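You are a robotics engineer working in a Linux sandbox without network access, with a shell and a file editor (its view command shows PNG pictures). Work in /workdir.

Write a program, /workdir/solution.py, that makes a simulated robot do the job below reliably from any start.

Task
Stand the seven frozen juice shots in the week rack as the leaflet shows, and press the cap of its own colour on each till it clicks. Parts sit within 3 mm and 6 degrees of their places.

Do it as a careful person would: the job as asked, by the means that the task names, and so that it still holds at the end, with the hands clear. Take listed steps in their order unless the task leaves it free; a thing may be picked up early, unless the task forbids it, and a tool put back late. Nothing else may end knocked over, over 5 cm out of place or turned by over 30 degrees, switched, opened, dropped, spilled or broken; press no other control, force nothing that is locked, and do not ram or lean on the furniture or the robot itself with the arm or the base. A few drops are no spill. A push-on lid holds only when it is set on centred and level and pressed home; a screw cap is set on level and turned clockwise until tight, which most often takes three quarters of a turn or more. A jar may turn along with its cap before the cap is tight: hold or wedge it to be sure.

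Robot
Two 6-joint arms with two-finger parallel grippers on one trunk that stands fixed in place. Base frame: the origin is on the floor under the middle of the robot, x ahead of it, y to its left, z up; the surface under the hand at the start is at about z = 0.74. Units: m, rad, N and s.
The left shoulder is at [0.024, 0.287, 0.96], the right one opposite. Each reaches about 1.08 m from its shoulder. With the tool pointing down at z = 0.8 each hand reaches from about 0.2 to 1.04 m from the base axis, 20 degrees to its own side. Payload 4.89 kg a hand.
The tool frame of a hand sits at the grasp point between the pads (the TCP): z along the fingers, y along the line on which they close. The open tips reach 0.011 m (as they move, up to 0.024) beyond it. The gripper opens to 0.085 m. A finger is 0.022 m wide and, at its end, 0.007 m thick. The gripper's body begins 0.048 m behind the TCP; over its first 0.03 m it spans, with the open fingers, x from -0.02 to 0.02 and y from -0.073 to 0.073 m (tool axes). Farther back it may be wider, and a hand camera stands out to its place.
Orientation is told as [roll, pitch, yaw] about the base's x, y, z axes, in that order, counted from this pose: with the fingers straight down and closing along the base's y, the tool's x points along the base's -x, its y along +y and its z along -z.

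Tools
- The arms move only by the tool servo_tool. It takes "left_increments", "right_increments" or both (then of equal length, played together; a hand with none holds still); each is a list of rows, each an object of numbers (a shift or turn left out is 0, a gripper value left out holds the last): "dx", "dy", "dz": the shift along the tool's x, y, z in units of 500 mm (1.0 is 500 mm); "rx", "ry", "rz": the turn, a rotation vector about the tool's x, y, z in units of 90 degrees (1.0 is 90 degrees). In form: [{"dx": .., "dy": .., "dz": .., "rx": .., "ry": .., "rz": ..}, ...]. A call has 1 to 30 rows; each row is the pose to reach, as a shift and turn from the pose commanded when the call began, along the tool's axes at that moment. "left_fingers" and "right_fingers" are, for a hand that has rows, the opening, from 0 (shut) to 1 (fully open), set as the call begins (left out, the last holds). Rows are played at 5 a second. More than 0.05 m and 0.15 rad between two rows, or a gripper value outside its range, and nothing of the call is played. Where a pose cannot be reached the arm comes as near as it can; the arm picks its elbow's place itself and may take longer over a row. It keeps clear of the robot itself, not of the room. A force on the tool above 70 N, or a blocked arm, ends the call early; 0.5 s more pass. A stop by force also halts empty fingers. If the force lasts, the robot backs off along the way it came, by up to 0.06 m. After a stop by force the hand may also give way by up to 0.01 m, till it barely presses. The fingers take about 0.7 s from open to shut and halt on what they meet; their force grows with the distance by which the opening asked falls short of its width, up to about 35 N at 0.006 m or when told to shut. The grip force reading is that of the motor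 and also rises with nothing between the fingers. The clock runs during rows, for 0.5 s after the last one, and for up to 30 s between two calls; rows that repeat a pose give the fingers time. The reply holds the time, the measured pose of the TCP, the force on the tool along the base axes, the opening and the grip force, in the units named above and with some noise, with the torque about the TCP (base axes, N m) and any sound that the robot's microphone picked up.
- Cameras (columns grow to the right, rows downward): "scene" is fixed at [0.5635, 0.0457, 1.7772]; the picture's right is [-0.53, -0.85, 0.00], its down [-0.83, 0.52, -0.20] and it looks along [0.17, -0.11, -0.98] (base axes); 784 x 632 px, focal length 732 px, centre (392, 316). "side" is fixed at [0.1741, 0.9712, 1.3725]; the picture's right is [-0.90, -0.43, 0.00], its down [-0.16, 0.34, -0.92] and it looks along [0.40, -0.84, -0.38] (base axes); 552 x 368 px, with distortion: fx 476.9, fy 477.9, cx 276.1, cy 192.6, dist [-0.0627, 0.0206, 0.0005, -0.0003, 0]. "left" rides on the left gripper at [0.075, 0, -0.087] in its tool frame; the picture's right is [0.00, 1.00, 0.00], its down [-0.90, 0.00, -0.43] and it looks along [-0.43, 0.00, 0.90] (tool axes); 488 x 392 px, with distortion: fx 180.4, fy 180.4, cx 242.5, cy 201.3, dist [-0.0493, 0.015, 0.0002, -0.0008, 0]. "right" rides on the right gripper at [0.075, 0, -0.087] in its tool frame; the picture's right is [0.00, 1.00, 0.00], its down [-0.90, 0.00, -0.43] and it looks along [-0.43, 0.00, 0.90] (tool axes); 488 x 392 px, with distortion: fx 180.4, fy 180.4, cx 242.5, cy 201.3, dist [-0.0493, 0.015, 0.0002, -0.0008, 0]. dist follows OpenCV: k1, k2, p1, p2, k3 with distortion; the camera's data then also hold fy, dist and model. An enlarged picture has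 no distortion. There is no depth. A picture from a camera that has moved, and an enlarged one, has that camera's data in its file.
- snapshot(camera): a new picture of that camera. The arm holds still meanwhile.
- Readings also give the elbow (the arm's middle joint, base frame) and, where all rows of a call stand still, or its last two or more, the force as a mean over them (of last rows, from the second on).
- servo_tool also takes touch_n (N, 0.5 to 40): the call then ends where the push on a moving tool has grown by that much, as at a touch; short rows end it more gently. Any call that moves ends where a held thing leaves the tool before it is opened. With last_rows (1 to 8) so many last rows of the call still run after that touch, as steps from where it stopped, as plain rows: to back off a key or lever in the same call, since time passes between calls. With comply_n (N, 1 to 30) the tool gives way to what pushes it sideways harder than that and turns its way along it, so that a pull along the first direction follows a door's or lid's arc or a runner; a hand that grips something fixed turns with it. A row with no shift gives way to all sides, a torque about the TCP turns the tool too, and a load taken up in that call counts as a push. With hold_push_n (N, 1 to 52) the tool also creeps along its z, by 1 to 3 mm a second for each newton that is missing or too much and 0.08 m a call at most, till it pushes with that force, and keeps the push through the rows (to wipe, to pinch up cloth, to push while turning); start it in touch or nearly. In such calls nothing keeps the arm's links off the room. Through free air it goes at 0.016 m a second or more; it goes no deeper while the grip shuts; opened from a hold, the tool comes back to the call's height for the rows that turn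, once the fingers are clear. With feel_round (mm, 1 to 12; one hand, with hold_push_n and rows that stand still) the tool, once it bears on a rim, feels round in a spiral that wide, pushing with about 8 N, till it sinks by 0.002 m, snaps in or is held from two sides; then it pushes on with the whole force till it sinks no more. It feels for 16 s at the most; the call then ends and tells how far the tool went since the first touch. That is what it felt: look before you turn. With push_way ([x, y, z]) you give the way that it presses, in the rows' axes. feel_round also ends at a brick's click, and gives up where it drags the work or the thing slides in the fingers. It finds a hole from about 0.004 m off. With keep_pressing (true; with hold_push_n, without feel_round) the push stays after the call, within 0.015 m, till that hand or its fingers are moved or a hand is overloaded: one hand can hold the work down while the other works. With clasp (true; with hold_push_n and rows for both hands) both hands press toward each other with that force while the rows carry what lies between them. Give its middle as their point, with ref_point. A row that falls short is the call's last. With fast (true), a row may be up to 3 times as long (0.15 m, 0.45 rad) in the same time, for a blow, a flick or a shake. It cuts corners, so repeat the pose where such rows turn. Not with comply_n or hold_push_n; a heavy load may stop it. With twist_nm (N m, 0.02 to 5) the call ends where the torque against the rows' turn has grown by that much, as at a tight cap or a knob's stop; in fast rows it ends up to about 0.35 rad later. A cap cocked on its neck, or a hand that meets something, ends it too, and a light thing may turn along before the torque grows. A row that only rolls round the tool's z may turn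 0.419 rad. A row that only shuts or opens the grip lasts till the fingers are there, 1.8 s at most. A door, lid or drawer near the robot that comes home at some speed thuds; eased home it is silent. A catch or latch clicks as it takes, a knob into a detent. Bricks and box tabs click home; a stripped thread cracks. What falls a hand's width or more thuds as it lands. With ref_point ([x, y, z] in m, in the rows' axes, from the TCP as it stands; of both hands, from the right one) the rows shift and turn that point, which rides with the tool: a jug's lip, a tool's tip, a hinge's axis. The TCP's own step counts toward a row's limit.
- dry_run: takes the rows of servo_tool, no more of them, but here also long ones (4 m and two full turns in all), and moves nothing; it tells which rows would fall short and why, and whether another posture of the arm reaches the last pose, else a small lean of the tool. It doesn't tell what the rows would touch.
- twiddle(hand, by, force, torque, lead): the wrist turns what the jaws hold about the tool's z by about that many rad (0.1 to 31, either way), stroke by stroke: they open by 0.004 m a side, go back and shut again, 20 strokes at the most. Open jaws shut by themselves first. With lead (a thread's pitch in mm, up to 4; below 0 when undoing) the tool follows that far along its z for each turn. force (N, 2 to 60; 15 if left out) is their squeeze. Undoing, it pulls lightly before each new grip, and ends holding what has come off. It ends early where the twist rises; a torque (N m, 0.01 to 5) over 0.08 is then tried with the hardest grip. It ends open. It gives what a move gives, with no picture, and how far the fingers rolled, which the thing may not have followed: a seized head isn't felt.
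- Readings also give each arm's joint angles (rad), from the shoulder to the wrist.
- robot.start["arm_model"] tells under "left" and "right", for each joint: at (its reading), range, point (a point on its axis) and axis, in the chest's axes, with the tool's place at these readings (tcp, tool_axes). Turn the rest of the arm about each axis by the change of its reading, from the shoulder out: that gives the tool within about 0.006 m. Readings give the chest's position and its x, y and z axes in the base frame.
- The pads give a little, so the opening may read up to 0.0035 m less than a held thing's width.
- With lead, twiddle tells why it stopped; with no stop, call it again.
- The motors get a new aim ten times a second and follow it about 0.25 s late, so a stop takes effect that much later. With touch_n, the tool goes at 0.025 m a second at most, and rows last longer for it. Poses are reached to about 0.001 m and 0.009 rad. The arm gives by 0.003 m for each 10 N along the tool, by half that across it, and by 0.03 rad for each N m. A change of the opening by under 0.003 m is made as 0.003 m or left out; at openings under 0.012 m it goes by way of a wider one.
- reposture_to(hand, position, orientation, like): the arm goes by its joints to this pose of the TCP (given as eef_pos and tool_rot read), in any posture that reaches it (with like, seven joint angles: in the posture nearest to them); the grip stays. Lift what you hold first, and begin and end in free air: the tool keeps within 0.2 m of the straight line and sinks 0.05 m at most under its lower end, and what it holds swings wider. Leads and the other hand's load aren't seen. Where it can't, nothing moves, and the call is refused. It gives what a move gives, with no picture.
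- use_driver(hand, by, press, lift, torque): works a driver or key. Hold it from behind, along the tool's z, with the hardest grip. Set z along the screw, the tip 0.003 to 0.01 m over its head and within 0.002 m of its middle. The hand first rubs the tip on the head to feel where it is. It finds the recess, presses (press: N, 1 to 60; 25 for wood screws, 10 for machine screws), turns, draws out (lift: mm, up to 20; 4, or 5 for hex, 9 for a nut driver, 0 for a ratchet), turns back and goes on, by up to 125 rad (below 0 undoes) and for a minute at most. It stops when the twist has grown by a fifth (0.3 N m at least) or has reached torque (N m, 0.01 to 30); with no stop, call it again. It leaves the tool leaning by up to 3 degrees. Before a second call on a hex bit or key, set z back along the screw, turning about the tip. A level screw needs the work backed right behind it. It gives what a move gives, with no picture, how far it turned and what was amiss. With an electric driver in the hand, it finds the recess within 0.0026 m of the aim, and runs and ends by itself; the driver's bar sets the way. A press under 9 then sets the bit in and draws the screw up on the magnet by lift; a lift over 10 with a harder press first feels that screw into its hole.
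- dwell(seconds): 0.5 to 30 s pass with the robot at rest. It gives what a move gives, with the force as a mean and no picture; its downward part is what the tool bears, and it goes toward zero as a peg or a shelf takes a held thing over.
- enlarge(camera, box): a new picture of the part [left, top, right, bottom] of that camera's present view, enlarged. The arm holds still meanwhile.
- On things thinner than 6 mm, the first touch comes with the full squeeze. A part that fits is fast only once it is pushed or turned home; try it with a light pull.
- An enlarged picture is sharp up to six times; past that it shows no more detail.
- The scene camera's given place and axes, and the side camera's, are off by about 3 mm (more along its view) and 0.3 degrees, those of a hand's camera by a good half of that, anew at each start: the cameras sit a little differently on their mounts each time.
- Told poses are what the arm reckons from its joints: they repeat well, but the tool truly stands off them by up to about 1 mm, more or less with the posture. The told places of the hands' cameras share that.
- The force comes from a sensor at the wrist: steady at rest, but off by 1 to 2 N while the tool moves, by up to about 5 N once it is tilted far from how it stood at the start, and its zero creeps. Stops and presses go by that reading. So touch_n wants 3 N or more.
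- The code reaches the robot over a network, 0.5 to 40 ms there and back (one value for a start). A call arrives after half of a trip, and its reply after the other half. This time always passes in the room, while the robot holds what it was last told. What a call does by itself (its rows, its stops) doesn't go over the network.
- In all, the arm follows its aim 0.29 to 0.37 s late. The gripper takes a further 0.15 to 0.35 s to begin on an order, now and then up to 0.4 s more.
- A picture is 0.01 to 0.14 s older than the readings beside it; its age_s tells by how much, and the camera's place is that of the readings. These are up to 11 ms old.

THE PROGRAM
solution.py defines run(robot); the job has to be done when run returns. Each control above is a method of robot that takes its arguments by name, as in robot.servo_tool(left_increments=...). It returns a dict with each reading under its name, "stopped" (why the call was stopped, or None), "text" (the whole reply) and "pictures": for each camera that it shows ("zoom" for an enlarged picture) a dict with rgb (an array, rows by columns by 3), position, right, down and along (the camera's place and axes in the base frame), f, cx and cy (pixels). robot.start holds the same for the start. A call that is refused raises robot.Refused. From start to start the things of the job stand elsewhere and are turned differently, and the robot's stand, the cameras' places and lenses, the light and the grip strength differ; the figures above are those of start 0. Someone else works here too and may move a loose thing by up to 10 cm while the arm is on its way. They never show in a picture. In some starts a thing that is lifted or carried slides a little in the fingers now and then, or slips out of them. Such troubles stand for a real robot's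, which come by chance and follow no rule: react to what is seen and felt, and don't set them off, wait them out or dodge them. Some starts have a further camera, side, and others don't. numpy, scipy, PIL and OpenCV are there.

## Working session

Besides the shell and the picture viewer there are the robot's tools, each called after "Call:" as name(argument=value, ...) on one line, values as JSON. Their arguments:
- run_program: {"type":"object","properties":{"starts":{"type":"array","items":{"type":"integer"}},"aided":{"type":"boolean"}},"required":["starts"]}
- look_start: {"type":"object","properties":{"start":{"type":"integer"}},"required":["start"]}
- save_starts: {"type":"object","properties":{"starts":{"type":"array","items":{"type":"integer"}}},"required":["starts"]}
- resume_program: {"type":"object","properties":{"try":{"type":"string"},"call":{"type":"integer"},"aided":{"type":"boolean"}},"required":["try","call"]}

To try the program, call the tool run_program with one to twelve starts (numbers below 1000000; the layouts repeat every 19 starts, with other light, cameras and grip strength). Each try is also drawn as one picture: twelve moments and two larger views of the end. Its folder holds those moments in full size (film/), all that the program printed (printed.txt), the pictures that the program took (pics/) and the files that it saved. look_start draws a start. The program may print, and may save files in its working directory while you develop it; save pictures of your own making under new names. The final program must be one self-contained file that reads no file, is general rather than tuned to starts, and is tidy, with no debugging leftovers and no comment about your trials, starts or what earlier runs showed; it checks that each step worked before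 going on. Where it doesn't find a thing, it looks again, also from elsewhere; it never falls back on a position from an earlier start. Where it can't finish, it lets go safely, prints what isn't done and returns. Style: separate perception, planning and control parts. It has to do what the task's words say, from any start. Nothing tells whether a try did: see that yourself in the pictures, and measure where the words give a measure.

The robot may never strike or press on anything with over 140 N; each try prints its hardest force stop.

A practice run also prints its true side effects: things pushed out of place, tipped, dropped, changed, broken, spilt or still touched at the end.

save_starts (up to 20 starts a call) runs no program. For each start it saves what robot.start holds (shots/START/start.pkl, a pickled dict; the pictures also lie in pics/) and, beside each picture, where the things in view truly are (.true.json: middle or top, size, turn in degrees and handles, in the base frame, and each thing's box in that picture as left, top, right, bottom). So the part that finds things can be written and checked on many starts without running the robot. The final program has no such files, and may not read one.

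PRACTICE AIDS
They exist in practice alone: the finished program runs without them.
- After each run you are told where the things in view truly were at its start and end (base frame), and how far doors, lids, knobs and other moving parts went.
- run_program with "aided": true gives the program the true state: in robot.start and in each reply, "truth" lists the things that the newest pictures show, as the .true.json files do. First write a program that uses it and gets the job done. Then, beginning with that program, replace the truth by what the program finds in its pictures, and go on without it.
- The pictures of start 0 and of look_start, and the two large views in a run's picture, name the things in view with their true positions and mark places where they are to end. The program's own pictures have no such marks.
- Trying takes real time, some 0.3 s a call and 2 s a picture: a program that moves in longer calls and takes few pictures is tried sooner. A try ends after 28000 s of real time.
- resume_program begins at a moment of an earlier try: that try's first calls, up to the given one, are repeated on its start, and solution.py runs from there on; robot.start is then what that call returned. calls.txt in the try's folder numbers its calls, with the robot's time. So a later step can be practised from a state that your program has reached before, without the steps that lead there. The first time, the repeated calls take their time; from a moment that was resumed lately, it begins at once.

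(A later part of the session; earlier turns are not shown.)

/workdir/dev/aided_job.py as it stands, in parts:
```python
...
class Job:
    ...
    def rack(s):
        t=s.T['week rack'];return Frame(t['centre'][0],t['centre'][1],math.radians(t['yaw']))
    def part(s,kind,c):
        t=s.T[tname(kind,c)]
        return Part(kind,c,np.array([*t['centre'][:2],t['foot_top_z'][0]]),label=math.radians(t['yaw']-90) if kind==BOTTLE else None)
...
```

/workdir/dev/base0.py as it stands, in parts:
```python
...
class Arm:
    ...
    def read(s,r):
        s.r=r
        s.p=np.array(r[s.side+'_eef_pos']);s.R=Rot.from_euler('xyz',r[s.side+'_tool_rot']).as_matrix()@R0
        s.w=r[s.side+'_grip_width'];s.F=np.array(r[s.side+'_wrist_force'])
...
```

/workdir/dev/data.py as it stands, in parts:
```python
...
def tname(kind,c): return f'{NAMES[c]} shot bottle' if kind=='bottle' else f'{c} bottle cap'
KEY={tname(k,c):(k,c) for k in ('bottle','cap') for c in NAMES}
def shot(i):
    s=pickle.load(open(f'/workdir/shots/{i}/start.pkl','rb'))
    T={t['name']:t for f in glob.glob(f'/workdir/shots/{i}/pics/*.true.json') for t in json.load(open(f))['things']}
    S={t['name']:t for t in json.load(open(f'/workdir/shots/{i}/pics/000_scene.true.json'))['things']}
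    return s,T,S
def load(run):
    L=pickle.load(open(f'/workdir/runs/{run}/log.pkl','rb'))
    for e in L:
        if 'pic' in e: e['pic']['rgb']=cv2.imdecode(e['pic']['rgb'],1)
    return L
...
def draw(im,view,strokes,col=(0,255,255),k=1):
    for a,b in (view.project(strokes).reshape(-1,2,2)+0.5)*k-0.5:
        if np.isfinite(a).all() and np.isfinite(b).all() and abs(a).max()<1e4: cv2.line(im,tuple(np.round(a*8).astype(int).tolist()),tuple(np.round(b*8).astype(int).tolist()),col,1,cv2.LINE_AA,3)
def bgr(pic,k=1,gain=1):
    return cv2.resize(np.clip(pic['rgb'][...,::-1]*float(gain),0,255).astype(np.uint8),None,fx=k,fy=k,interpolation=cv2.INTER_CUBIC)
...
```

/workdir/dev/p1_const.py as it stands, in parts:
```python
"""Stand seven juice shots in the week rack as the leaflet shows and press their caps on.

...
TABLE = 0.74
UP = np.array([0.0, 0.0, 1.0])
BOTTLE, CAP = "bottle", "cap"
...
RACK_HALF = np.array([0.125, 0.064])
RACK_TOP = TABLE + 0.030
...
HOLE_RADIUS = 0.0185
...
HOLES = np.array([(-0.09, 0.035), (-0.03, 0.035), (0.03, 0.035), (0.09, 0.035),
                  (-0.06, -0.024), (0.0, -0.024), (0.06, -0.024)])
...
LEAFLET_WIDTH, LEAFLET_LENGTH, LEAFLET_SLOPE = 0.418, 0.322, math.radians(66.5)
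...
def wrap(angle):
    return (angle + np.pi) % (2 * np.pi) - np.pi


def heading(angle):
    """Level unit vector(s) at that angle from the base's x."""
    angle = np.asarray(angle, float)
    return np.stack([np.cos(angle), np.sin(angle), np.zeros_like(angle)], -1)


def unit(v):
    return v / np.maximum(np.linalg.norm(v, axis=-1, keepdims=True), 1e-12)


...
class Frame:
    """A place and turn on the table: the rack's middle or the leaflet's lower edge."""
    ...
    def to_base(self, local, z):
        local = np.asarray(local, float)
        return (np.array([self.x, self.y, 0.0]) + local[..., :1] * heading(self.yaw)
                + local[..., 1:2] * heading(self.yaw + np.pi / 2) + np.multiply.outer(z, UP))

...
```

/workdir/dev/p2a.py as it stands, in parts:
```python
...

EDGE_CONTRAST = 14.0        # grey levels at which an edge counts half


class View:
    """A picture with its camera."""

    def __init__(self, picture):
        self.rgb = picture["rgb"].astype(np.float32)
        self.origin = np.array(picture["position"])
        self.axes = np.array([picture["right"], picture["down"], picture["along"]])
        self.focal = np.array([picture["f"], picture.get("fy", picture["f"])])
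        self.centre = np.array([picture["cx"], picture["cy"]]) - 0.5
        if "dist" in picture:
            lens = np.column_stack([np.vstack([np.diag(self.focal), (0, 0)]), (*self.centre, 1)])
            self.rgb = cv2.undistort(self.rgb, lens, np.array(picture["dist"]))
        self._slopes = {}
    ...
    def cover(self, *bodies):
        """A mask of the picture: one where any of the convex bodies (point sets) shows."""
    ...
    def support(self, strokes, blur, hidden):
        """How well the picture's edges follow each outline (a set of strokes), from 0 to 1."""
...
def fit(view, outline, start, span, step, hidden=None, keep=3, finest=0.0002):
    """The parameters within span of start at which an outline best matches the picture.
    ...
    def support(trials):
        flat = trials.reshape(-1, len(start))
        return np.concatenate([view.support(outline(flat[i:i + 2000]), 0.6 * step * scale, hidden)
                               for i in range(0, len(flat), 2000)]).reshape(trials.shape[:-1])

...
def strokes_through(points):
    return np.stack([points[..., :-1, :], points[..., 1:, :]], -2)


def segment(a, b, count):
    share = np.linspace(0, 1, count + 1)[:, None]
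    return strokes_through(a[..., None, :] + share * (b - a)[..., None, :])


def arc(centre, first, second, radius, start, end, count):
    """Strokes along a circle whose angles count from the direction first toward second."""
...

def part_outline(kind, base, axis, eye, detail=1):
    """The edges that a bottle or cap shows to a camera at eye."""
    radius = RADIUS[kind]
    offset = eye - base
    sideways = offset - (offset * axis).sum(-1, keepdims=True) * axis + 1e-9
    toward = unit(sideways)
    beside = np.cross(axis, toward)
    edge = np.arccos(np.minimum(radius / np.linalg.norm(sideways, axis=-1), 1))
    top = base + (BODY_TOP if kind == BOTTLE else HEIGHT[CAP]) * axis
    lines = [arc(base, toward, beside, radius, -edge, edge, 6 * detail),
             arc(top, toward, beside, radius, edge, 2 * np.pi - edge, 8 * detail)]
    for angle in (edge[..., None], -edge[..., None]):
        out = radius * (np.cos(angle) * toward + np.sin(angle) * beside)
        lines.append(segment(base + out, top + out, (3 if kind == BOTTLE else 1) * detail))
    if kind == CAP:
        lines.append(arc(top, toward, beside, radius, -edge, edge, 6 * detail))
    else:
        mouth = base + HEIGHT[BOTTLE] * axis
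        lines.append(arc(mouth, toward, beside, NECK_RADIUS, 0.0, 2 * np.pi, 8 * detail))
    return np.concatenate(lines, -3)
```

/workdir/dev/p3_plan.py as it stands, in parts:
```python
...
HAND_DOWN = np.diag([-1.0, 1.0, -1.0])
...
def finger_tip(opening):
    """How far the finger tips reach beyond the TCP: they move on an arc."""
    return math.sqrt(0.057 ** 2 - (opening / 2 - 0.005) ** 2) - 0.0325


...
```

View /workdir/v/m0.png

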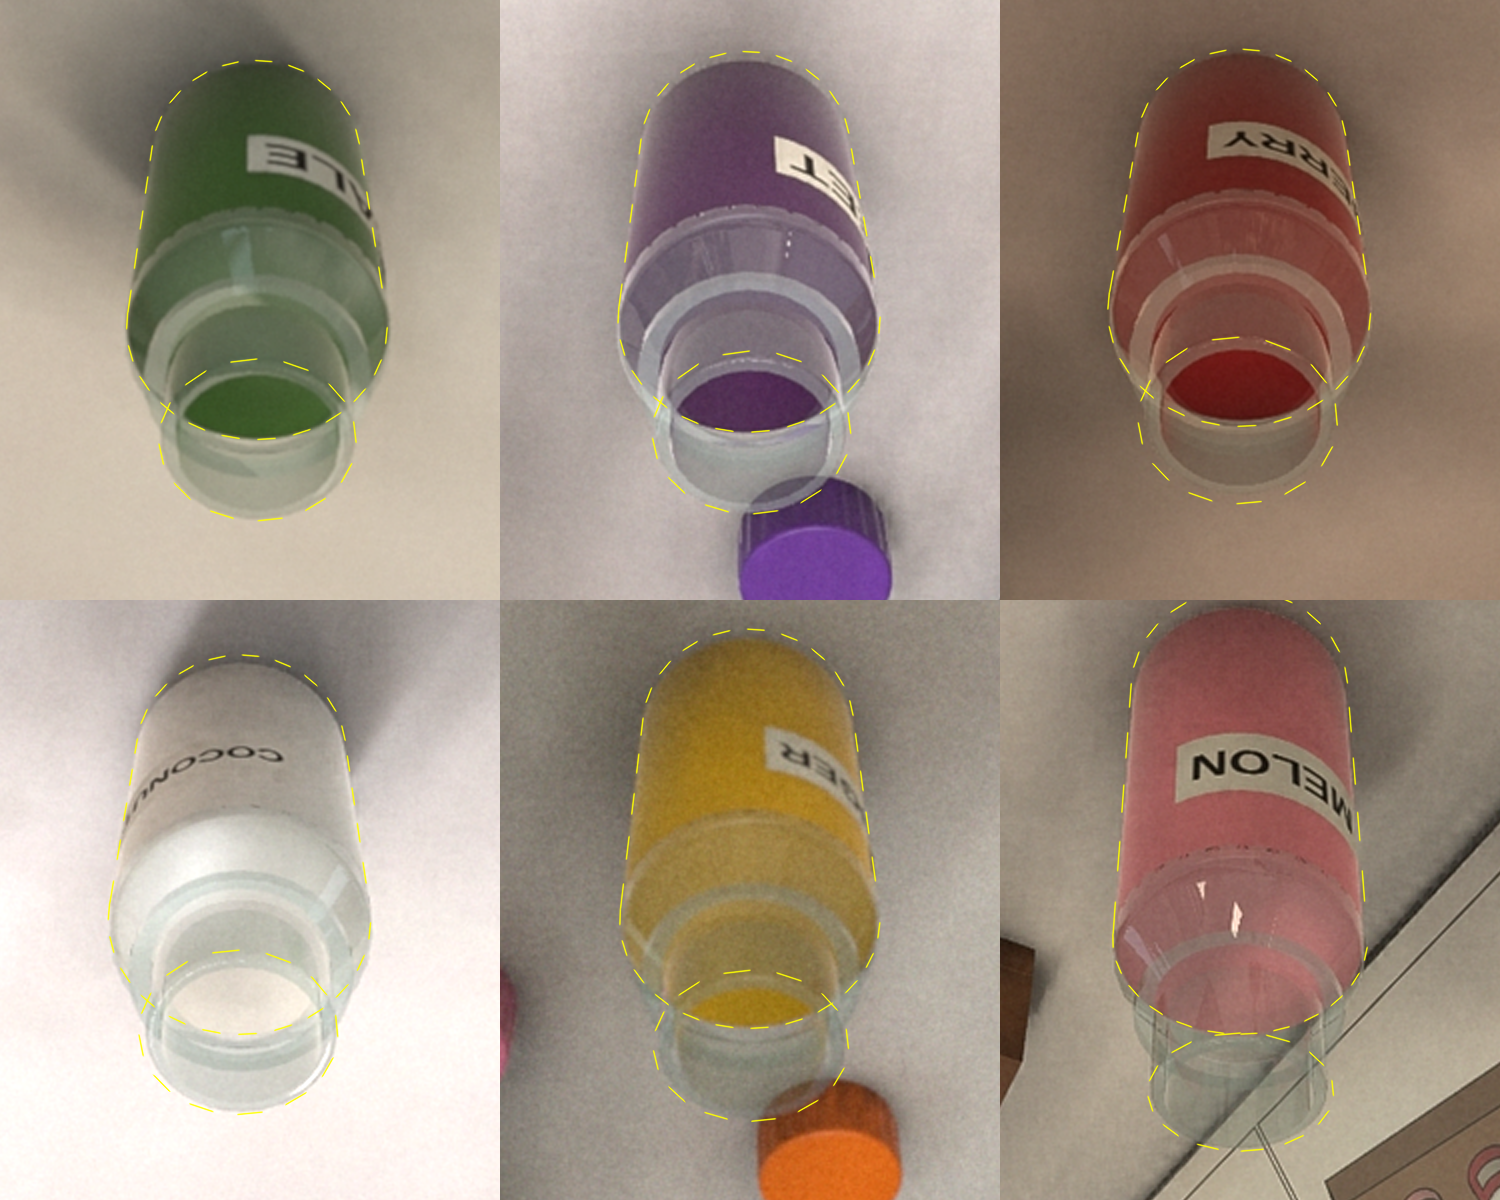

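```bash
cd /workdir; cat > dev/t2.py <<'E'
import sys,time;sys.path.insert(0,'dev')
from data import *
exec(open('dev/p1_const.py').read()+open('dev/p2a.py').read())
V=[]
for run in ('007_start0','007_start1','007_start6','007_start15'):
    for e in load(run):
        if e['tag'] in('pick','after') and e['part'][0]=='bottle' and (e['tag']=='pick' or e['hole'] is None):
            t=e['truth'][tname(*e['part'])];V.append([View(e['pic']),np.array([*t['centre'][:2],TABLE]),e['part'][1],np.array(t['centre'][:2]),run[4:]+e['hand']['side'][0]])
def feats(base,eye,P):
    off=eye-base;sw=off*(1,1,0);tw=unit(sw);bs=np.cross(UP,tw);rf=P['rf'];edge=np.arccos(rf/np.linalg.norm(sw,axis=-1))
    F={}
    F['bot']=arc(base+P['zb']*UP,tw,bs,rf,-edge,edge,18)
    F['side']=np.concatenate([segment(base+o+P['zb']*UP,base+o+P['zt']*UP,9) for o in [rf*(np.cos(a)*tw+np.sin(a)*bs) for a in (edge[...,None],-edge[...,None])]],-3)
    F['far']=arc(base+P['zt']*UP,tw,bs,rf,edge,2*np.pi-edge,24)
    F['near']=arc(base+P['zn']*UP,tw,bs,0.0175,-edge,edge,18)
    F['co']=arc(base+P['zc']*UP,tw,bs,P['rco'],-2.0,2.0,24)
    F['ci']=arc(base+P['zc']*UP,tw,bs,P['rci'],-1.5,1.5,24)
    F['no']=arc(base+0.082*UP,tw,bs,P['rno'],1.5,2*np.pi-1.5,24)
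    F['ni']=arc(base+0.082*UP,tw,bs,P['rni'],0.,2*np.pi,24)
    return F
P=dict(rf=0.0168,zb=0.001,zt=0.055,zn=0.056,zc=0.068,rco=0.0145,rci=0.012,rno=0.0113,rni=0.0097)
use={'rf':['side','bot','far'],'zb':['bot'],'zt':['far'],'zn':['near'],'zc':['co'],'rco':['co'],'rci':['ci'],'rno':['no'],'rni':['ni']}
for it in range(4):
    for x in V:
        v=x[0];keys=['bot','side','far']+(['near','ni','co'] if it else [])
        ol=lambda p:np.concatenate([f for k,f in feats(np.concatenate([p,np.full(p.shape[:-1]+(1,),TABLE)],-1),v.origin,P).items() if k in keys],-3)
        x[1][:2]=fit(v,ol,x[3],(0.004,0.004),0.001,finest=0.0001)[0][0]
    for k in P:
        ds=np.arange(-8,9)*(0.0002 if k[0]=='r' else 0.0005);sc=[]
        for d in ds:
            Q=dict(P);Q[k]+=d
            sc.append(np.mean([x[0].support(np.concatenate([feats(x[1],x[0].origin,Q)[f] for f in use[k]]),1.0,x[0].cover()) for x in V]))
        P[k]+=ds[np.argmax(sc)]
        if it==3: print(k,round(P[k],4),np.round(np.array(sc)*100).astype(int))
for cam in sorted(set(x[4] for x in V)): print(cam,[np.round(1000*(x[1][:2]-x[3]),1).tolist() for x in V if x[4]==cam])
E
python3 dev/t2.py
```

```text
rf 0.0172 [35 38 40 44 47 52 57 61 63 62 59 53 46 39 35 32 30]
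zb 0.0015 [44 45 46 47 49 50 52 54 55 55 54 52 49 46 42 39 37]
zt 0.0555 [38 41 43 45 49 54 61 66 68 67 61 55 52 50 49 48 46]
zn 0.0545 [26 27 30 34 41 49 56 62 64 62 58 51 45 43 48 53 56]
zc 0.0665 [26 28 30 33 37 44 52 59 61 61 58 52 47 48 47 43 41]
rco 0.0143 [21 23 28 32 35 42 54 61 61 57 47 36 28 25 24 24 24]
rci 0.0116 [54 52 43 46 47 49 55 61 63 59 49 34 22 19 21 26 32]
rno 0.0095 [23 22 22 23 25 33 42 52 57 57 50 42 39 41 45 49 51]
rni 0.0097 [20 20 21 23 30 41 53 61 63 59 50 42 38 38 40 43 45]
start0l [[-0.3, -0.6], [0.8, 0.9], [-0.8, -1.0], [0.6, -0.9]]
start0r [[0.8, 2.8], [0.4, 3.0], [2.6, 0.7], [2.8, 1.3], [-1.5, 1.1], [2.5, 0.7]]
start15l [[-0.4, 0.1], [0.0, -0.7], [-1.1, 0.8], [0.1, 1.6], [-1.2, 0.3], [0.9, 2.1]]
start15r [[-0.4, 0.7]]
start1l [[-0.8, 1.3], [-0.5, 0.9], [0.6, 1.4], [0.2, -1.3]]
start1r [[1.3, -1.1], [1.8, -1.1], [-0.4, 1.3]]
start6l [[-1.3, 1.4], [-0.6, 0.2], [-1.4, 1.7], [0.0, 0.3], [-0.1, 2.4], [-1.2, 0.8]]
start6r [[0.3, 0.7], [-1.8, -0.8], [-2.2, -1.6], [-1.4, -0.8], [-2.1, -0.6], [-0.4, 0.8], [-1.8, -0.5], [-1.2, 0.9]]
```

```bash
cd /workdir; cat > dev/t3.py <<'E'
import sys,time;sys.path.insert(0,'dev')
from data import *
exec(open('dev/p1_const.py').read()+open('dev/p2a.py').read()+open('dev/p3_plan.py').read())
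ims=[]
for run,i in (('007_start0',1),('007_start1',0)):
    e=[x for x in load(run) if x['tag']=='fingers'][i];v=View(e['pic']);h=e['hand'];im=bgr(e['pic'],2,2.0)
    w=h['opening']/2;t=finger_tip(h['opening']);print(h['opening'],t)
    for s in (-1,1):
        pts=np.array([[0.011,s*w,t-0.0375],[0.011,s*w,t],[-0.011,s*w,t],[-0.011,s*w,t-0.0375]])
        draw(im,v,strokes_through(h['tcp']+pts@h['axes'].T),k=2)
        pts=np.array([[0.011,s*w,t],[0.011,s*(w+0.007),t],[0.011,s*(w+0.007),t-0.0375]])
        draw(im,v,strokes_through(h['tcp']+pts@h['axes'].T),k=2)
    ims.append(im[150:700])
cv2.imwrite('v/m0.png',np.vstack(ims))
E
python3 dev/t3.py
```

```text
0.0852 0.010339701212776914
0.0851 0.010383534136076053
```

View /workdir/v/m0.png

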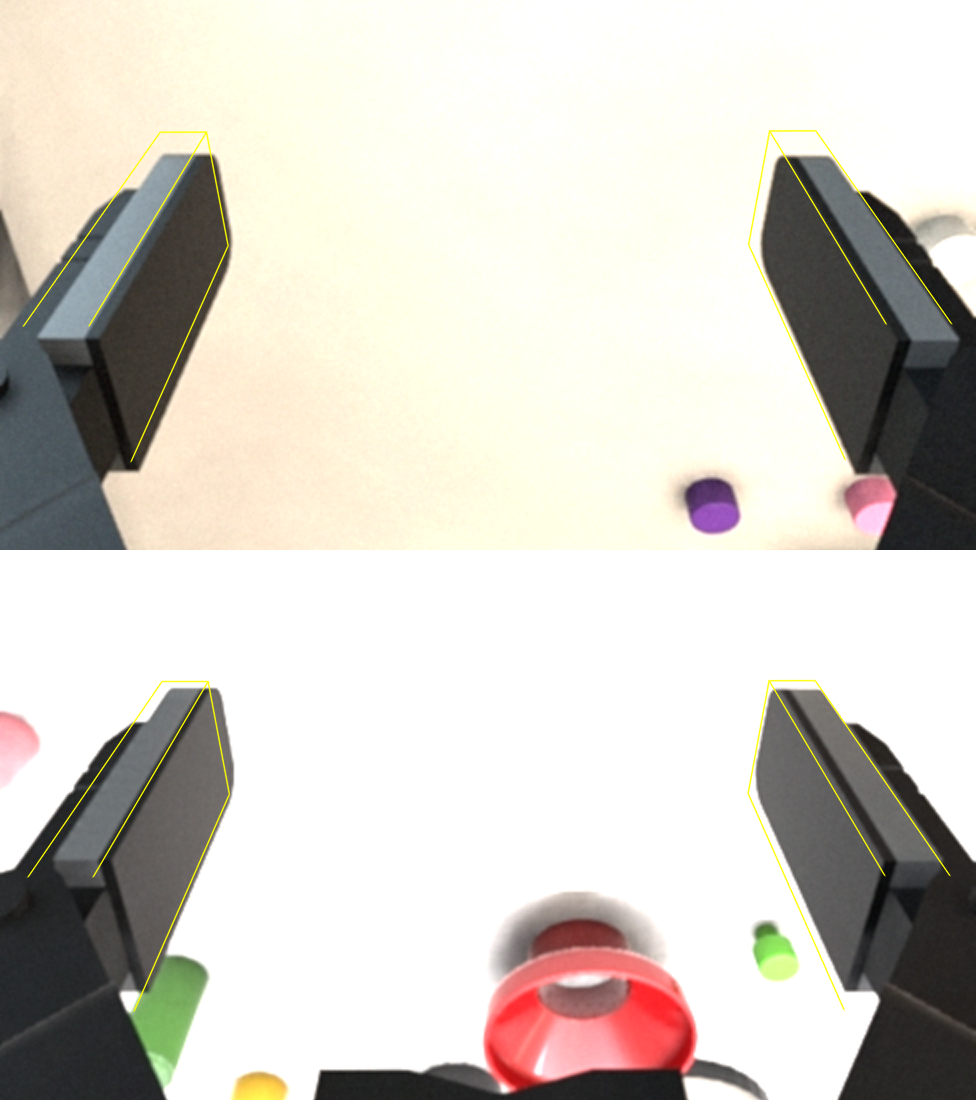

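```bash
cd /workdir; cat > dev/t4.py <<'E'
import sys,time;sys.path.insert(0,'dev')
from data import *
exec(open('dev/p1_const.py').read()+open('dev/p2a.py').read()+open('dev/p3_plan.py').read())
V=[]
for i in range(59):
    s,T,S=shot(i)
    for side in('left','right'):
        p=dict(s['pictures'][side]);ax=Rotation.from_euler('xyz',s[side+'_tool_rot']).as_matrix()@HAND_DOWN
        v=View(p);v.rgb=cv2.resize(v.rgb[110:310,130:360],None,fx=2,fy=2,interpolation=cv2.INTER_CUBIC);v.centre=(v.centre-(130,110)+0.5)*2-0.5;v.focal=v.focal*2
        V.append([v,np.array(s[side+'_eef_pos']),ax,np.zeros(3),(i,side),s[side+'_grip_width']])
print(np.std([x[2].T@(x[0].origin-x[1]) for x in V],0),np.mean([x[2].T@(x[0].origin-x[1]) for x in V],0),np.std([x[5] for x in V]))
def feats(P):
    F={k:[] for k in 'ABCDEG'}
    for s in(-1,1):
        m=np.array([1,s,1.]);S=lambda a,b,n:segment(np.array(a)*m,np.array(b)*m,n)
        F['A'].append(S((0.011,0.0435,P['A']),(0.011,0.048,P['A']),4))
        F['B'].append(S((0.009,P['B'],0.009),(-0.008,P['B'],0.009),6))
        F['C'].append(S((-0.011,P['C'],0.005),(-0.011,P['C'],-0.026),10))
        F['D'].append(S((0.011,P['D'],0.006),(0.011,P['D'],-0.026),10))
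        F['E'].append(S((0.011,0.045,P['E']),(0.011,0.049,P['E']),4))
        F['G'].append(S((-0.011,0.0432,P['G']),(-0.011,0.046,P['G']),3))
    return {k:np.concatenate(f) for k,f in F.items()}
P=dict(A=0.009,B=0.0425,C=0.0425,D=0.0495,E=-0.028,G=-0.028)
for it in range(4):
    M=np.concatenate(list(feats(P).values()))
    for x in V:
        ol=lambda p:x[1]+(M+p[...,None,None,:])@x[2].T
        x[3],sc=fit(x[0],ol,(0,0,0),(0.005,)*3,0.001,finest=0.0001)[0];x.append(sc)
    D=np.array([x[3] for x in V]);m=np.median(D,0);print(it,m,D.std(0),np.abs(D).max(0),min(x[-1] for x in V))
    for x in V: x[3]=x[3]-m
    for k in P:
        ds=np.arange(-10,11)*(0.0002 if it<2 else 0.0001);sc=[]
        for d in ds:
            Q=dict(P);Q[k]+=d;f=feats(Q)[k]
            sc.append(np.mean([x[0].support(x[1]+(f+x[3])@x[2].T,1.0,x[0].cover()) for x in V]))
        P[k]+=ds[np.argmax(sc)]
        if it==3: print(k,round(P[k],4),np.round(np.array(sc)*100).astype(int))
M=np.concatenate(list(feats(P).values()))
for run,i in (('007_start0',0),('007_start1',1),('007_start6',6),('007_start15',15)):
    for e in [x for x in load(run) if x['tag']=='fingers']:
        v=View(e['pic']);h=e['hand'];r=fit(v,lambda p:h['tcp']+(M+p[...,None,None,:])@h['axes'].T,(0,0,0),(0.005,)*3,0.001,finest=0.0001)
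        print(run,h['side'],np.round(r[0][0]*1000,2),round(r[0][1],2),[np.round(1000*x[3],2) for x in V if x[4]==(i,h['side'])])
E
python3 dev/t4.py
```

```text
[0.00054708 0.00054367 0.00023873] [ 7.50615121e-02  2.39095821e-06 -8.73126822e-02] 9.073734789372473e-05
0 [ 1.5625e-04 -3.1250e-05  1.6250e-03] [0.0013902  0.00124387 0.00183947] [0.0035    0.0036875 0.005375 ] 0.59053975
1 [-3.125e-05 -9.375e-05 -6.250e-05] [0.00140862 0.00123841 0.00182514] [0.003375  0.0036875 0.00575  ] 0.61202383
2 [-3.125e-05 -9.375e-05 -6.250e-05] [0.00140862 0.00123841 0.00182514] [0.003375  0.0036875 0.00575  ] 0.61202383
3 [-3.125e-05 -9.375e-05  3.125e-05] [0.00140673 0.00124075 0.00184279] [0.003375  0.0036875 0.005625 ] 0.6113003
A 0.0079 [73 74 74 75 76 76 77 77 77 78 78 78 77 77 77 76 75 75 74 73 71]
B 0.0419 [61 65 68 71 73 75 76 77 78 78 78 78 78 77 76 74 73 70 68 64 60]
C 0.0429 [60 65 69 72 75 77 79 80 81 81 81 81 80 79 78 76 73 70 66 61 56]
D 0.0495 [42 49 55 60 64 68 70 72 74 74 75 74 74 72 70 68 65 61 56 51 45]
E -0.0263 [36 43 49 55 60 65 68 71 72 73 74 74 73 71 69 66 62 57 51 45 39]
G -0.0261 [52 57 63 67 71 74 77 79 81 82 83 83 82 82 80 78 75 72 67 63 58]
007_start0 left [-0.31 -0.56  2.5 ] 0.87 [array([ 0.28, -0.66,  2.72])]
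007_start0 right [-1.56  1.06 -1.5 ] 0.85 [array([-1.34,  1.09, -1.53])]
007_start1 left [-0.5   0.94  1.94] 0.86 [array([-0.22,  1.16,  1.66])]
007_start1 right [-2.31  0.06  1.38] 0.89 [array([-1.97,  0.41,  1.09])]
007_start6 left [0.56 0.69 1.12] 0.87 [array([0.47, 1.09, 0.59])]
007_start6 right [-0.12  1.31  0.69] 0.86 [array([-0.34,  1.72,  1.16])]
007_start15 left [-0.38  0.19  1.94] 0.86 [array([-0.28,  0.28,  1.59])]
007_start15 right [ 0.31  0.06 -3.31] 0.84 [array([ 0.59,  0.22, -3.16])]
```

```bash
cd /workdir; python3 - <<'E'
s=open('dev/p2a.py').read()
i=s.index('def part_outline')
s=s[:i]+'''def part_outline(kind, base, axis, eye, detail=1):
    """The edges that a bottle or cap shows to a camera at eye."""
    radius, low, high = SIDE_WALL[kind]
    offset = eye - base
    sideways = offset - (offset * axis).sum(-1, keepdims=True) * axis + 1e-9
    toward = unit(sideways)
    beside = np.cross(axis, toward)
    edge = np.arccos(np.minimum(radius / np.linalg.norm(sideways, axis=-1), 1))
    foot, top = base + low * axis, base + high * axis
    lines = [arc(foot, toward, beside, radius, -edge, edge, 6 * detail),
             arc(top, toward, beside, radius, edge, 2 * np.pi - edge, 8 * detail)]
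    for angle in (edge[..., None], -edge[..., None]):
        out = radius * (np.cos(angle) * toward + np.sin(angle) * beside)
        lines.append(segment(foot + out, top + out, (3 if kind == BOTTLE else 1) * detail))
    for ring_radius, height, whole in RINGS[kind]:
        half = np.pi if whole else edge
        lines.append(arc(base + height * axis, toward, beside, ring_radius, -half, half,
                         (8 if whole else 5) * detail))
    return np.concatenate(lines, -3)


def standing(kind, view, z, detail=1):
    """The outline of an upright part on level z, by its x and y."""
    def outline(xy):
        base = np.concatenate([xy, np.full_like(xy[..., :1], z)], -1)
        return part_outline(kind, base, UP, view.origin, detail)
    return outline


def placed(strokes):
    """The outline of a thing whose strokes are given in its own frame, by x, y and turn."""
    def outline(values):
        yaw = values[..., 2, None, None] / LEVER
        origin = (values * (1, 1, 0))[..., None, None, :]
        return (origin + strokes[..., :1] * heading(yaw) + strokes[..., 2:] * UP
                + strokes[..., 1:2] * heading(yaw + np.pi / 2))
    return outline


def polygon(corners, spacing):
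    return np.concatenate([segment(a, b, max(1, round(np.linalg.norm(b - a) / spacing)))
                           for a, b in zip(corners, np.roll(corners, -1, 0))])


def rack_strokes(spacing, holes=range(len(HOLES))):
    lines = [polygon(np.column_stack([RACK_HALF * CORNERS, np.full(4, RACK_TOP)]), spacing)]
    for hole in holes:
        lines.append(arc(np.append(HOLES[hole], RACK_TOP), *np.eye(3)[:2], HOLE_RADIUS,
                         0.0, 2 * np.pi, round(0.14 / spacing)))
    return np.concatenate(lines)


def on_leaflet(places):
    """Places on the leaflet (across, up its slope) as points in the leaflet's frame."""
    return np.asarray(places) @ LEAFLET_AXES + TABLE * UP


def leaflet_strokes(spacing, dots=True):
    lines = [polygon(on_leaflet(PLAN_MIDDLE + PLAN_HALF * CORNERS), spacing)]
    if dots:
        lines += [arc(dot, *LEAFLET_AXES, PLAN_DOT_RADIUS, 0.0, 2 * np.pi, 8)
                  for dot in on_leaflet(PLAN_DOTS)]
    return np.concatenate(lines)


def fit_frame(view, strokes, frame, span, step, hidden=None, keep=3):
    """Fits of a rack or leaflet near the given frame; span is (x, y, turn)."""
    found = fit(view, placed(strokes), (frame.x, frame.y, frame.yaw * LEVER),
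                np.multiply(span, (1, 1, LEVER)), step, hidden, keep)
    return [(Frame(x, y, wrap(turn / LEVER)), support) for (x, y, turn), support in found]
'''
s=s.replace('''counts half
''','''counts half
LEVER = 0.1                 # in a fit, a turn counts as the way of a point this far out
CORNERS = np.array([(-1, -1), (1, -1), (1, 1), (-1, 1)])

# What shows of a part: its side wall (radius, from, to) and rings (radius, height, all round).
SIDE_WALL = {BOTTLE: (0.0172, 0.0015, 0.0555), CAP: (0.015, 0.0, 0.016)}
RINGS = {BOTTLE: ((0.0175, 0.0545, False), (0.0143, 0.0665, False), (0.0097, 0.082, True)),
         CAP: ((0.015, 0.016, False),)}

# The leaflet's plan of the rack "from above", with a dot for each day.
LEAFLET_AXES = np.array([(1, 0, 0), (0, math.cos(LEAFLET_SLOPE), math.sin(LEAFLET_SLOPE))])
PLAN_MIDDLE, PLAN_HALF = np.array([0.1218, 0.0713]), np.array([0.0683, 0.038])
PLAN_DOTS = PLAN_MIDDLE + HOLES * PLAN_HALF / RACK_HALF
PLAN_DOT_RADIUS = 0.009
''')
open('dev/p2a.py','w').write(s)
E
cat > dev/t5.py <<'E'
import sys,time;sys.path.insert(0,'dev')
from data import *
exec(open('dev/p1_const.py').read()+open('dev/p2a.py').read())
ims=[]
for i in range(0,59):
    s,T,S=shot(i);v=View(s['pictures']['scene']);t0=time.time()
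    c=fit_frame(v,rack_strokes(0.04,()),Frame(0.75,0,0),(0.3,0.4,np.pi/2),0.014,keep=6)
    r=[fit_frame(v,rack_strokes(0.012),replace(f,yaw=f.yaw+a),(0.004,0.004,0.04),0.002,keep=1)[0] for f,_ in c for a in(0,np.pi)]
    r.sort(key=lambda x:-x[1]);t1=time.time();R=r[0][0];t=T['week rack']
    c=fit_frame(v,leaflet_strokes(0.025,False),Frame(1.0,0,-np.pi/2),(0.25,0.35,0.3),0.01,keep=6)
    l=[fit_frame(v,leaflet_strokes(0.012),f,(0.004,0.004,0.04),0.002,keep=1)[0] for f,_ in c];l.sort(key=lambda x:-x[1]);Lf=l[0][0]
    h=T.get('hopper',{'centre':[0,0]})['centre']
    print(i,np.round(1000*(np.array([R.x,R.y])-t['centre'][:2])),round(math.degrees(wrap(R.yaw-math.radians(t['yaw']))),1),[round(float(x[1]),2) for x in r[:3]],'|',np.round([Lf.x-h[0],Lf.y-h[1]],3),round(math.degrees(Lf.yaw),1),[round(float(x[1]),2) for x in l[:3]],round(t1-t0,1),round(time.time()-t1,1))
E
python3 dev/t5.py | awk 'NR<=30'
```

```text
0 [2. 2.] -0.2 [0.83, 0.83, 0.56] | [ 0.255 -0.461] -90.1 [0.86, 0.61, 0.61] 1.1 0.4
1 [-3.  3.] -0.3 [0.86, 0.86, 0.68] | [ 0.25  -0.489] -90.0 [0.89, 0.72, 0.66] 1.0 0.4
2 [-2. -2.] -0.4 [0.83, 0.83, 0.59] | [ 0.251 -0.466] -89.9 [0.87, 0.61, 0.6] 0.8 0.3
3 [-3.  0.] -0.6 [0.82, 0.75, 0.62] | [ 0.245 -0.448] -88.9 [0.85, 0.67, 0.67] 0.7 0.3
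4 [-12.  -3.] 0.1 [0.67, 0.67, 0.63] | [ 0.223 -0.539] -91.1 [0.86, 0.64, 0.64] 0.7 0.3
5 [-2.  2.] -0.6 [0.68, 0.68, 0.65] | [ 0.873 -0.072] -90.0 [0.88, 0.88, 0.67] 0.7 0.3
6 [-4. -2.] 0.1 [0.8, 0.54, 0.45] | [ 0.243 -0.466] -90.3 [0.86, 0.66, 0.62] 0.7 0.3
7 [-13.   1.] 0.2 [0.57, 0.57, 0.56] | [0.854 0.003] -94.3 [0.86, 0.6, 0.57] 0.8 0.3
8 [-13.  -1.] -0.4 [0.65, 0.65, 0.62] | [ 0.868 -0.075] -90.2 [0.85, 0.63, 0.63] 0.7 0.4
9 [-10.   1.] -0.1 [0.63, 0.63, 0.62] | [ 0.249 -0.436] -91.9 [0.86, 0.61, 0.58] 0.7 0.3
10 [ 1. -4.] 0.0 [0.82, 0.66, 0.62] | [ 0.903 -0.068] -89.9 [0.86, 0.63, 0.57] 1.1 0.5
11 [-2. -2.] -0.5 [0.8, 0.8, 0.52] | [ 0.245 -0.471] -92.2 [0.85, 0.61, 0.6] 1.0 0.4
12 [  4. -11.] -0.0 [0.82, 0.82, 0.56] | [ 0.26  -0.487] -89.7 [0.86, 0.86, 0.66] 1.1 0.4
13 [3. 1.] -0.4 [0.82, 0.82, 0.63] | [ 0.243 -0.471] -90.8 [0.85, 0.64, 0.59] 1.1 0.4
14 [ 0. -1.] 0.2 [0.84, 0.77, 0.64] | [ 0.866 -0.039] -88.2 [0.86, 0.63, 0.61] 1.0 0.4
15 [ 7. -1.] -0.6 [0.82, 0.81, 0.57] | [ 0.82  -0.057] -91.1 [0.86, 0.68, 0.68] 0.7 0.3
16 [-11.   4.] -0.1 [0.6, 0.6, 0.59] | [ 0.252 -0.465] -90.0 [0.84, 0.59, 0.56] 1.1 0.5
17 [-7.  4.] -0.2 [0.62, 0.62, 0.61] | [ 0.235 -0.483] -87.4 [0.85, 0.85, 0.63] 1.1 0.5
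18 [-4.  4.] -0.3 [0.65, 0.65, 0.6] | [ 0.871 -0.021] -90.0 [0.87, 0.61, 0.59] 1.1 0.4
19 [-1. -2.] -0.2 [0.81, 0.81, 0.58] | [ 0.251 -0.467] -89.8 [0.86, 0.7, 0.65] 1.1 0.4
20 [-2.  2.] -2.4 [0.7, 0.7, 0.65] | [ 0.919 -0.051] -89.7 [0.86, 0.67, 0.66] 1.1 0.4
21 [-15.  -1.] -0.2 [0.68, 0.68, 0.64] | [ 0.249 -0.462] -89.7 [0.86, 0.86, 0.65] 1.2 0.4
22 [-5. -1.] -1.2 [0.77, 0.77, 0.61] | [ 0.244 -0.449] -88.6 [0.86, 0.63, 0.59] 1.0 0.3
23 [ 3. -2.] 0.1 [0.83, 0.64, 0.63] | [ 0.225 -0.541] -90.8 [0.87, 0.62, 0.61] 1.0 0.4
24 [ -4. -10.] -0.3 [0.77, 0.77, 0.56] | [ 0.864 -0.083] -89.7 [0.83, 0.64, 0.59] 1.1 0.4
25 [-2. -1.] -0.4 [0.8, 0.52, 0.46] | [ 0.246 -0.466] -90.7 [0.86, 0.85, 0.64] 1.1 0.4
26 [ 0. -6.] 0.4 [0.79, 0.78, 0.5] | [ 0.857 -0.005] -93.8 [0.86, 0.63, 0.58] 1.0 0.4
27 [-15.   6.] -0.4 [0.69, 0.69, 0.68] | [ 0.865 -0.07 ] -90.5 [0.87, 0.87, 0.69] 0.8 0.4
28 [-9. -1.] -0.5 [0.72, 0.72, 0.68] | [0.918 0.002] -92.0 [0.88, 0.88, 0.69] 1.1 0.4
29 [-2. -4.] 0.1 [0.81, 0.52, 0.52] | [ 0.236 -0.457] -90.1 [0.83, 0.6, 0.59] 1.1 0.5
```

```bash
cd /workdir; cat >> dev/p2a.py <<'E'


def part_hull(part, margin=0.0):
    """Points whose convex hull is the part."""
    across = unit(np.cross(part.axis, (0.0, 1.0, 0.0) if abs(part.axis[1]) < 0.9 else UP))
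    turn = np.arange(16)[:, None] * np.pi / 8
    ring = np.cos(turn) * across + np.sin(turn) * np.cross(part.axis, across)
    return np.vstack([part.base + height * part.axis + (radius + margin) * ring
                      for radius, height in PROFILE[part.kind]])


def rack_hull(rack, margin=0.0):
    return np.vstack([rack.to_base((RACK_HALF + margin) * CORNERS, z) for z in (TABLE, RACK_TOP)])


def leaflet_hull(leaflet, margin=0.0):
    half = np.array([LEAFLET_WIDTH, LEAFLET_LENGTH]) / 2
    corners = on_leaflet((half + margin) * CORNERS + (0, half[1]))
    return leaflet.to_base(corners[:, :2], corners[:, 2])


def find_frame(view, rough, strokes, frame, span, turns=(0.0,), hidden=None):
    """Searches widely with a rough outline, then closely with the whole one."""
    fits = [found for guess, _ in fit_frame(view, rough, frame, span, 0.012, hidden, keep=6)
            for turn in turns
            for found in fit_frame(view, strokes, replace(guess, yaw=guess.yaw + turn),
                                   (0.016, 0.016, 0.08), 0.004, hidden, keep=2)]
    return max(fits, key=lambda found: found[1])
E
sed -i 's|^# The leaflet.s plan of the rack|PROFILE = {BOTTLE: ((0.0175, 0.0), (0.0175, 0.056), (0.0115, 0.082)),\n           CAP: ((0.015, 0.0), (0.015, 0.016))}\n\n&|' dev/p2a.py
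cat > dev/t6.py <<'E'
import sys,time;sys.path.insert(0,'dev')
from data import *
exec(open('dev/p1_const.py').read()+open('dev/p2a.py').read())
out=[]
for i in range(0,59):
    s,T,S=shot(i);v=View(s['pictures']['scene']);t0=time.time()
    Lf,ls=find_frame(v,leaflet_strokes(0.025,False),leaflet_strokes(0.012),Frame(1.0,0,-np.pi/2),(0.25,0.35,0.3))
    R,rs=find_frame(v,rack_strokes(0.04,()),rack_strokes(0.012),Frame(0.75,0,0),(0.3,0.4,np.pi/2),(0,np.pi),v.cover(leaflet_hull(Lf)))
    t=T['week rack'];off=np.array([R.x,R.y])-t['centre'][:2];t1=time.time()
    hid=v.cover(leaflet_hull(Lf,0.005),rack_hull(R,0.003));C={}
    for kind in (BOTTLE,CAP):
        C[kind]=fit(v,standing(kind,v,TABLE),(0.75,-0.03),(0.39,0.55),0.005,hid,keep=40,finest=0.0005)
    out.append((Lf,ls,R,rs,off,C))
    sc={k:[] for k in C};other={k:[] for k in C}
    for n,t in S.items():
        if n in KEY:
            k=KEY[n][0];p=np.array(t['centre'][:2])+off
            m=[x[1] for x in C[k] if np.linalg.norm(x[0]-p)<0.006];sc[k].append((round(float(max(m,default=0)),2),KEY[n][1][0]))
            o=max([x[1] for x in C[CAP if k==BOTTLE else BOTTLE] if np.linalg.norm(x[0]-p)<0.025],default=0);other[k].append(round(float(max(m,default=0)-o),2))
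    print(i,round(float(rs),2),np.round(off*1000),round(math.degrees(wrap(R.yaw-math.radians(T['week rack']['yaw']))),1),*[(sorted(sc[k])[:2],min(other[k])) for k in C],round(time.time()-t1,1))
pickle.dump([(vars(a),b,vars(c),d,e,f) for a,b,c,d,e,f in out],open('v/cands.pkl','wb'))
E
python3 dev/t6.py | tr -d "'" | awk 'NR<=40'
```

```text
0 0.83 [2. 3.] -0.2 ([(0.57, w), (0.6, p)], -0.12) ([(0.78, p), (0.83, w)], 0.24) 1.3
1 0.86 [-3.  3.] -0.4 ([(0.7, w), (0.74, p)], -0.09) ([(0.82, p), (0.85, w)], 0.21) 0.9
2 0.83 [-2. -2.] -0.4 ([(0.61, w), (0.64, p)], -0.11) ([(0.79, p), (0.8, w)], 0.26) 1.3
3 0.82 [-3.  0.] -0.6 ([(0.0, w), (0.66, p)], -0.05) ([(0.76, p), (0.81, w)], 0.18) 1.3
4 0.82 [ 1. -2.] -0.0 ([(0.63, p), (0.63, w)], -0.03) ([(0.0, p), (0.82, o)], -0.6) 1.3
5 0.83 [6. 2.] -0.7 ([(0.0, w), (0.6, p)], -0.14) ([(0.75, w), (0.81, g)], 0.21) 1.3
6 0.8 [-4. -2.] 0.1 ([(0.0, w), (0.67, p)], -0.6) ([(0.75, p), (0.81, p)], 0.19) 1.3
7 0.79 [-3.  1.] 0.2 ([(0.0, p), (0.0, r)], -0.57) ([(0.76, p), (0.76, w)], 0.23) 1.4
8 0.78 [ 0. -1.] -0.3 ([(0.59, w), (0.62, p)], -0.02) ([(0.0, o), (0.76, p)], -0.58) 1.2
9 0.8 [-0.  1.] -0.0 ([(0.0, w), (0.6, g)], -0.58) ([(0.75, w), (0.79, p)], 0.23) 0.9
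10 0.82 [ 2. -4.] -0.0 ([(0.0, w), (0.61, p)], 0.0) ([(0.0, r), (0.78, p)], -0.47) 0.9
11 0.8 [-2. -2.] -0.5 ([(0.0, w), (0.66, p)], -0.16) ([(0.75, p), (0.8, y)], 0.24) 1.0
12 0.82 [  4. -11.] -0.1 ([(0.0, w), (0.67, p)], -0.63) ([(0.78, p), (0.81, y)], 0.24) 1.2
13 0.82 [3. 1.] -0.3 ([(0.55, r), (0.6, w)], -0.08) ([(0.0, p), (0.74, w)], 0.0) 1.0
14 0.84 [ 0. -1.] 0.2 ([(0.56, p), (0.61, w)], -0.11) ([(0.0, p), (0.83, w)], 0.0) 0.9
15 0.82 [ 7. -1.] -0.3 ([(0.0, w), (0.65, p)], -0.71) ([(0.76, p), (0.81, o)], 0.18) 1.1
16 0.75 [-1.  3.] -0.1 ([(0.0, w), (0.61, p)], -0.07) ([(0.77, p), (0.78, p)], 0.24) 1.0
17 0.78 [0. 4.] -0.0 ([(0.62, p), (0.62, w)], -0.05) ([(0.75, p), (0.76, p)], 0.19) 1.0
18 0.79 [3. 3.] -0.3 ([(0.59, p), (0.6, w)], -0.15) ([(0.0, y), (0.78, p)], -0.53) 1.0
19 0.81 [-1. -2.] -0.2 ([(0.0, w), (0.64, p)], -0.59) ([(0.68, g), (0.77, p)], 0.03) 1.0
20 0.8 [1. 2.] -0.2 ([(0.6, w), (0.66, p)], -0.09) ([(0.78, p), (0.83, g)], 0.2) 1.3
21 0.82 [-2.  1.] -0.1 ([(0.0, g), (0.0, w)], -0.6) ([(0.0, y), (0.79, w)], 0.0) 1.3
22 0.82 [-4. -1.] -0.3 ([(0.0, w), (0.67, p)], -0.02) ([(0.77, p), (0.8, g)], 0.2) 1.0
23 0.83 [ 3. -2.] 0.1 ([(0.64, p), (0.69, w)], -0.01) ([(0.78, p), (0.83, o)], 0.24) 1.4
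24 0.77 [ -4. -10.] -0.3 ([(0.0, p), (0.64, w)], -0.71) ([(0.72, p), (0.73, w)], 0.17) 1.2
25 0.8 [-2. -1.] -0.3 ([(0.0, w), (0.67, y)], -0.59) ([(0.74, w), (0.76, p)], 0.13) 1.3
26 0.79 [ 0. -6.] 0.4 ([(0.0, w), (0.62, p)], 0.0) ([(0.75, w), (0.76, p)], 0.24) 0.9
27 0.81 [-3.  3.] -0.4 ([(0.0, w), (0.59, o)], -0.07) ([(0.0, p), (0.81, p)], -0.6) 0.9
28 0.84 [ 4. -1.] -0.3 ([(0.0, w), (0.67, p)], 0.0) ([(0.78, w), (0.82, p)], 0.24) 0.8
29 0.81 [-2. -4.] 0.1 ([(0.0, r), (0.57, w)], -0.78) ([(0.77, p), (0.79, w)], 0.2) 0.9
30 0.8 [ 0. -4.] -0.2 ([(0.0, w), (0.59, p)], -0.07) ([(0.73, p), (0.8, y)], 0.22) 0.9
31 0.86 [-3.  1.] 0.1 ([(0.65, w), (0.7, p)], -0.06) ([(0.82, p), (0.86, y)], 0.19) 1.0
32 0.79 [-4.  2.] -0.1 ([(0.59, w), (0.6, p)], -0.03) ([(0.74, p), (0.75, w)], 0.21) 1.0
33 0.84 [-2.  1.] 0.0 ([(0.65, p), (0.66, w)], 0.07) ([(0.77, p), (0.82, y)], 0.3) 1.2
34 0.79 [-3. -1.] -0.3 ([(0.56, w), (0.6, p)], -0.07) ([(0.0, o), (0.77, p)], -0.43) 1.3
35 0.81 [-5.  4.] -0.2 ([(0.0, w), (0.7, p)], -0.56) ([(0.7, p), (0.8, p)], 0.14) 1.3
36 0.81 [1. 6.] -0.1 ([(0.62, w), (0.65, p)], -0.02) ([(0.0, p), (0.83, w)], -0.56) 1.4
37 0.65 [267.  54.] 2.9 ([(0.0, g), (0.0, o)], 0.0) ([(0.0, g), (0.0, o)], 0.0) 1.4
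38 0.84 [-1.  4.] -0.4 ([(0.0, w), (0.65, p)], 0.0) ([(0.78, p), (0.83, y)], 0.18) 1.3
39 0.81 [-1.  2.] -0.3 ([(0.63, p), (0.64, w)], -0.04) ([(0.73, w), (0.79, p)], 0.19) 1.3
```

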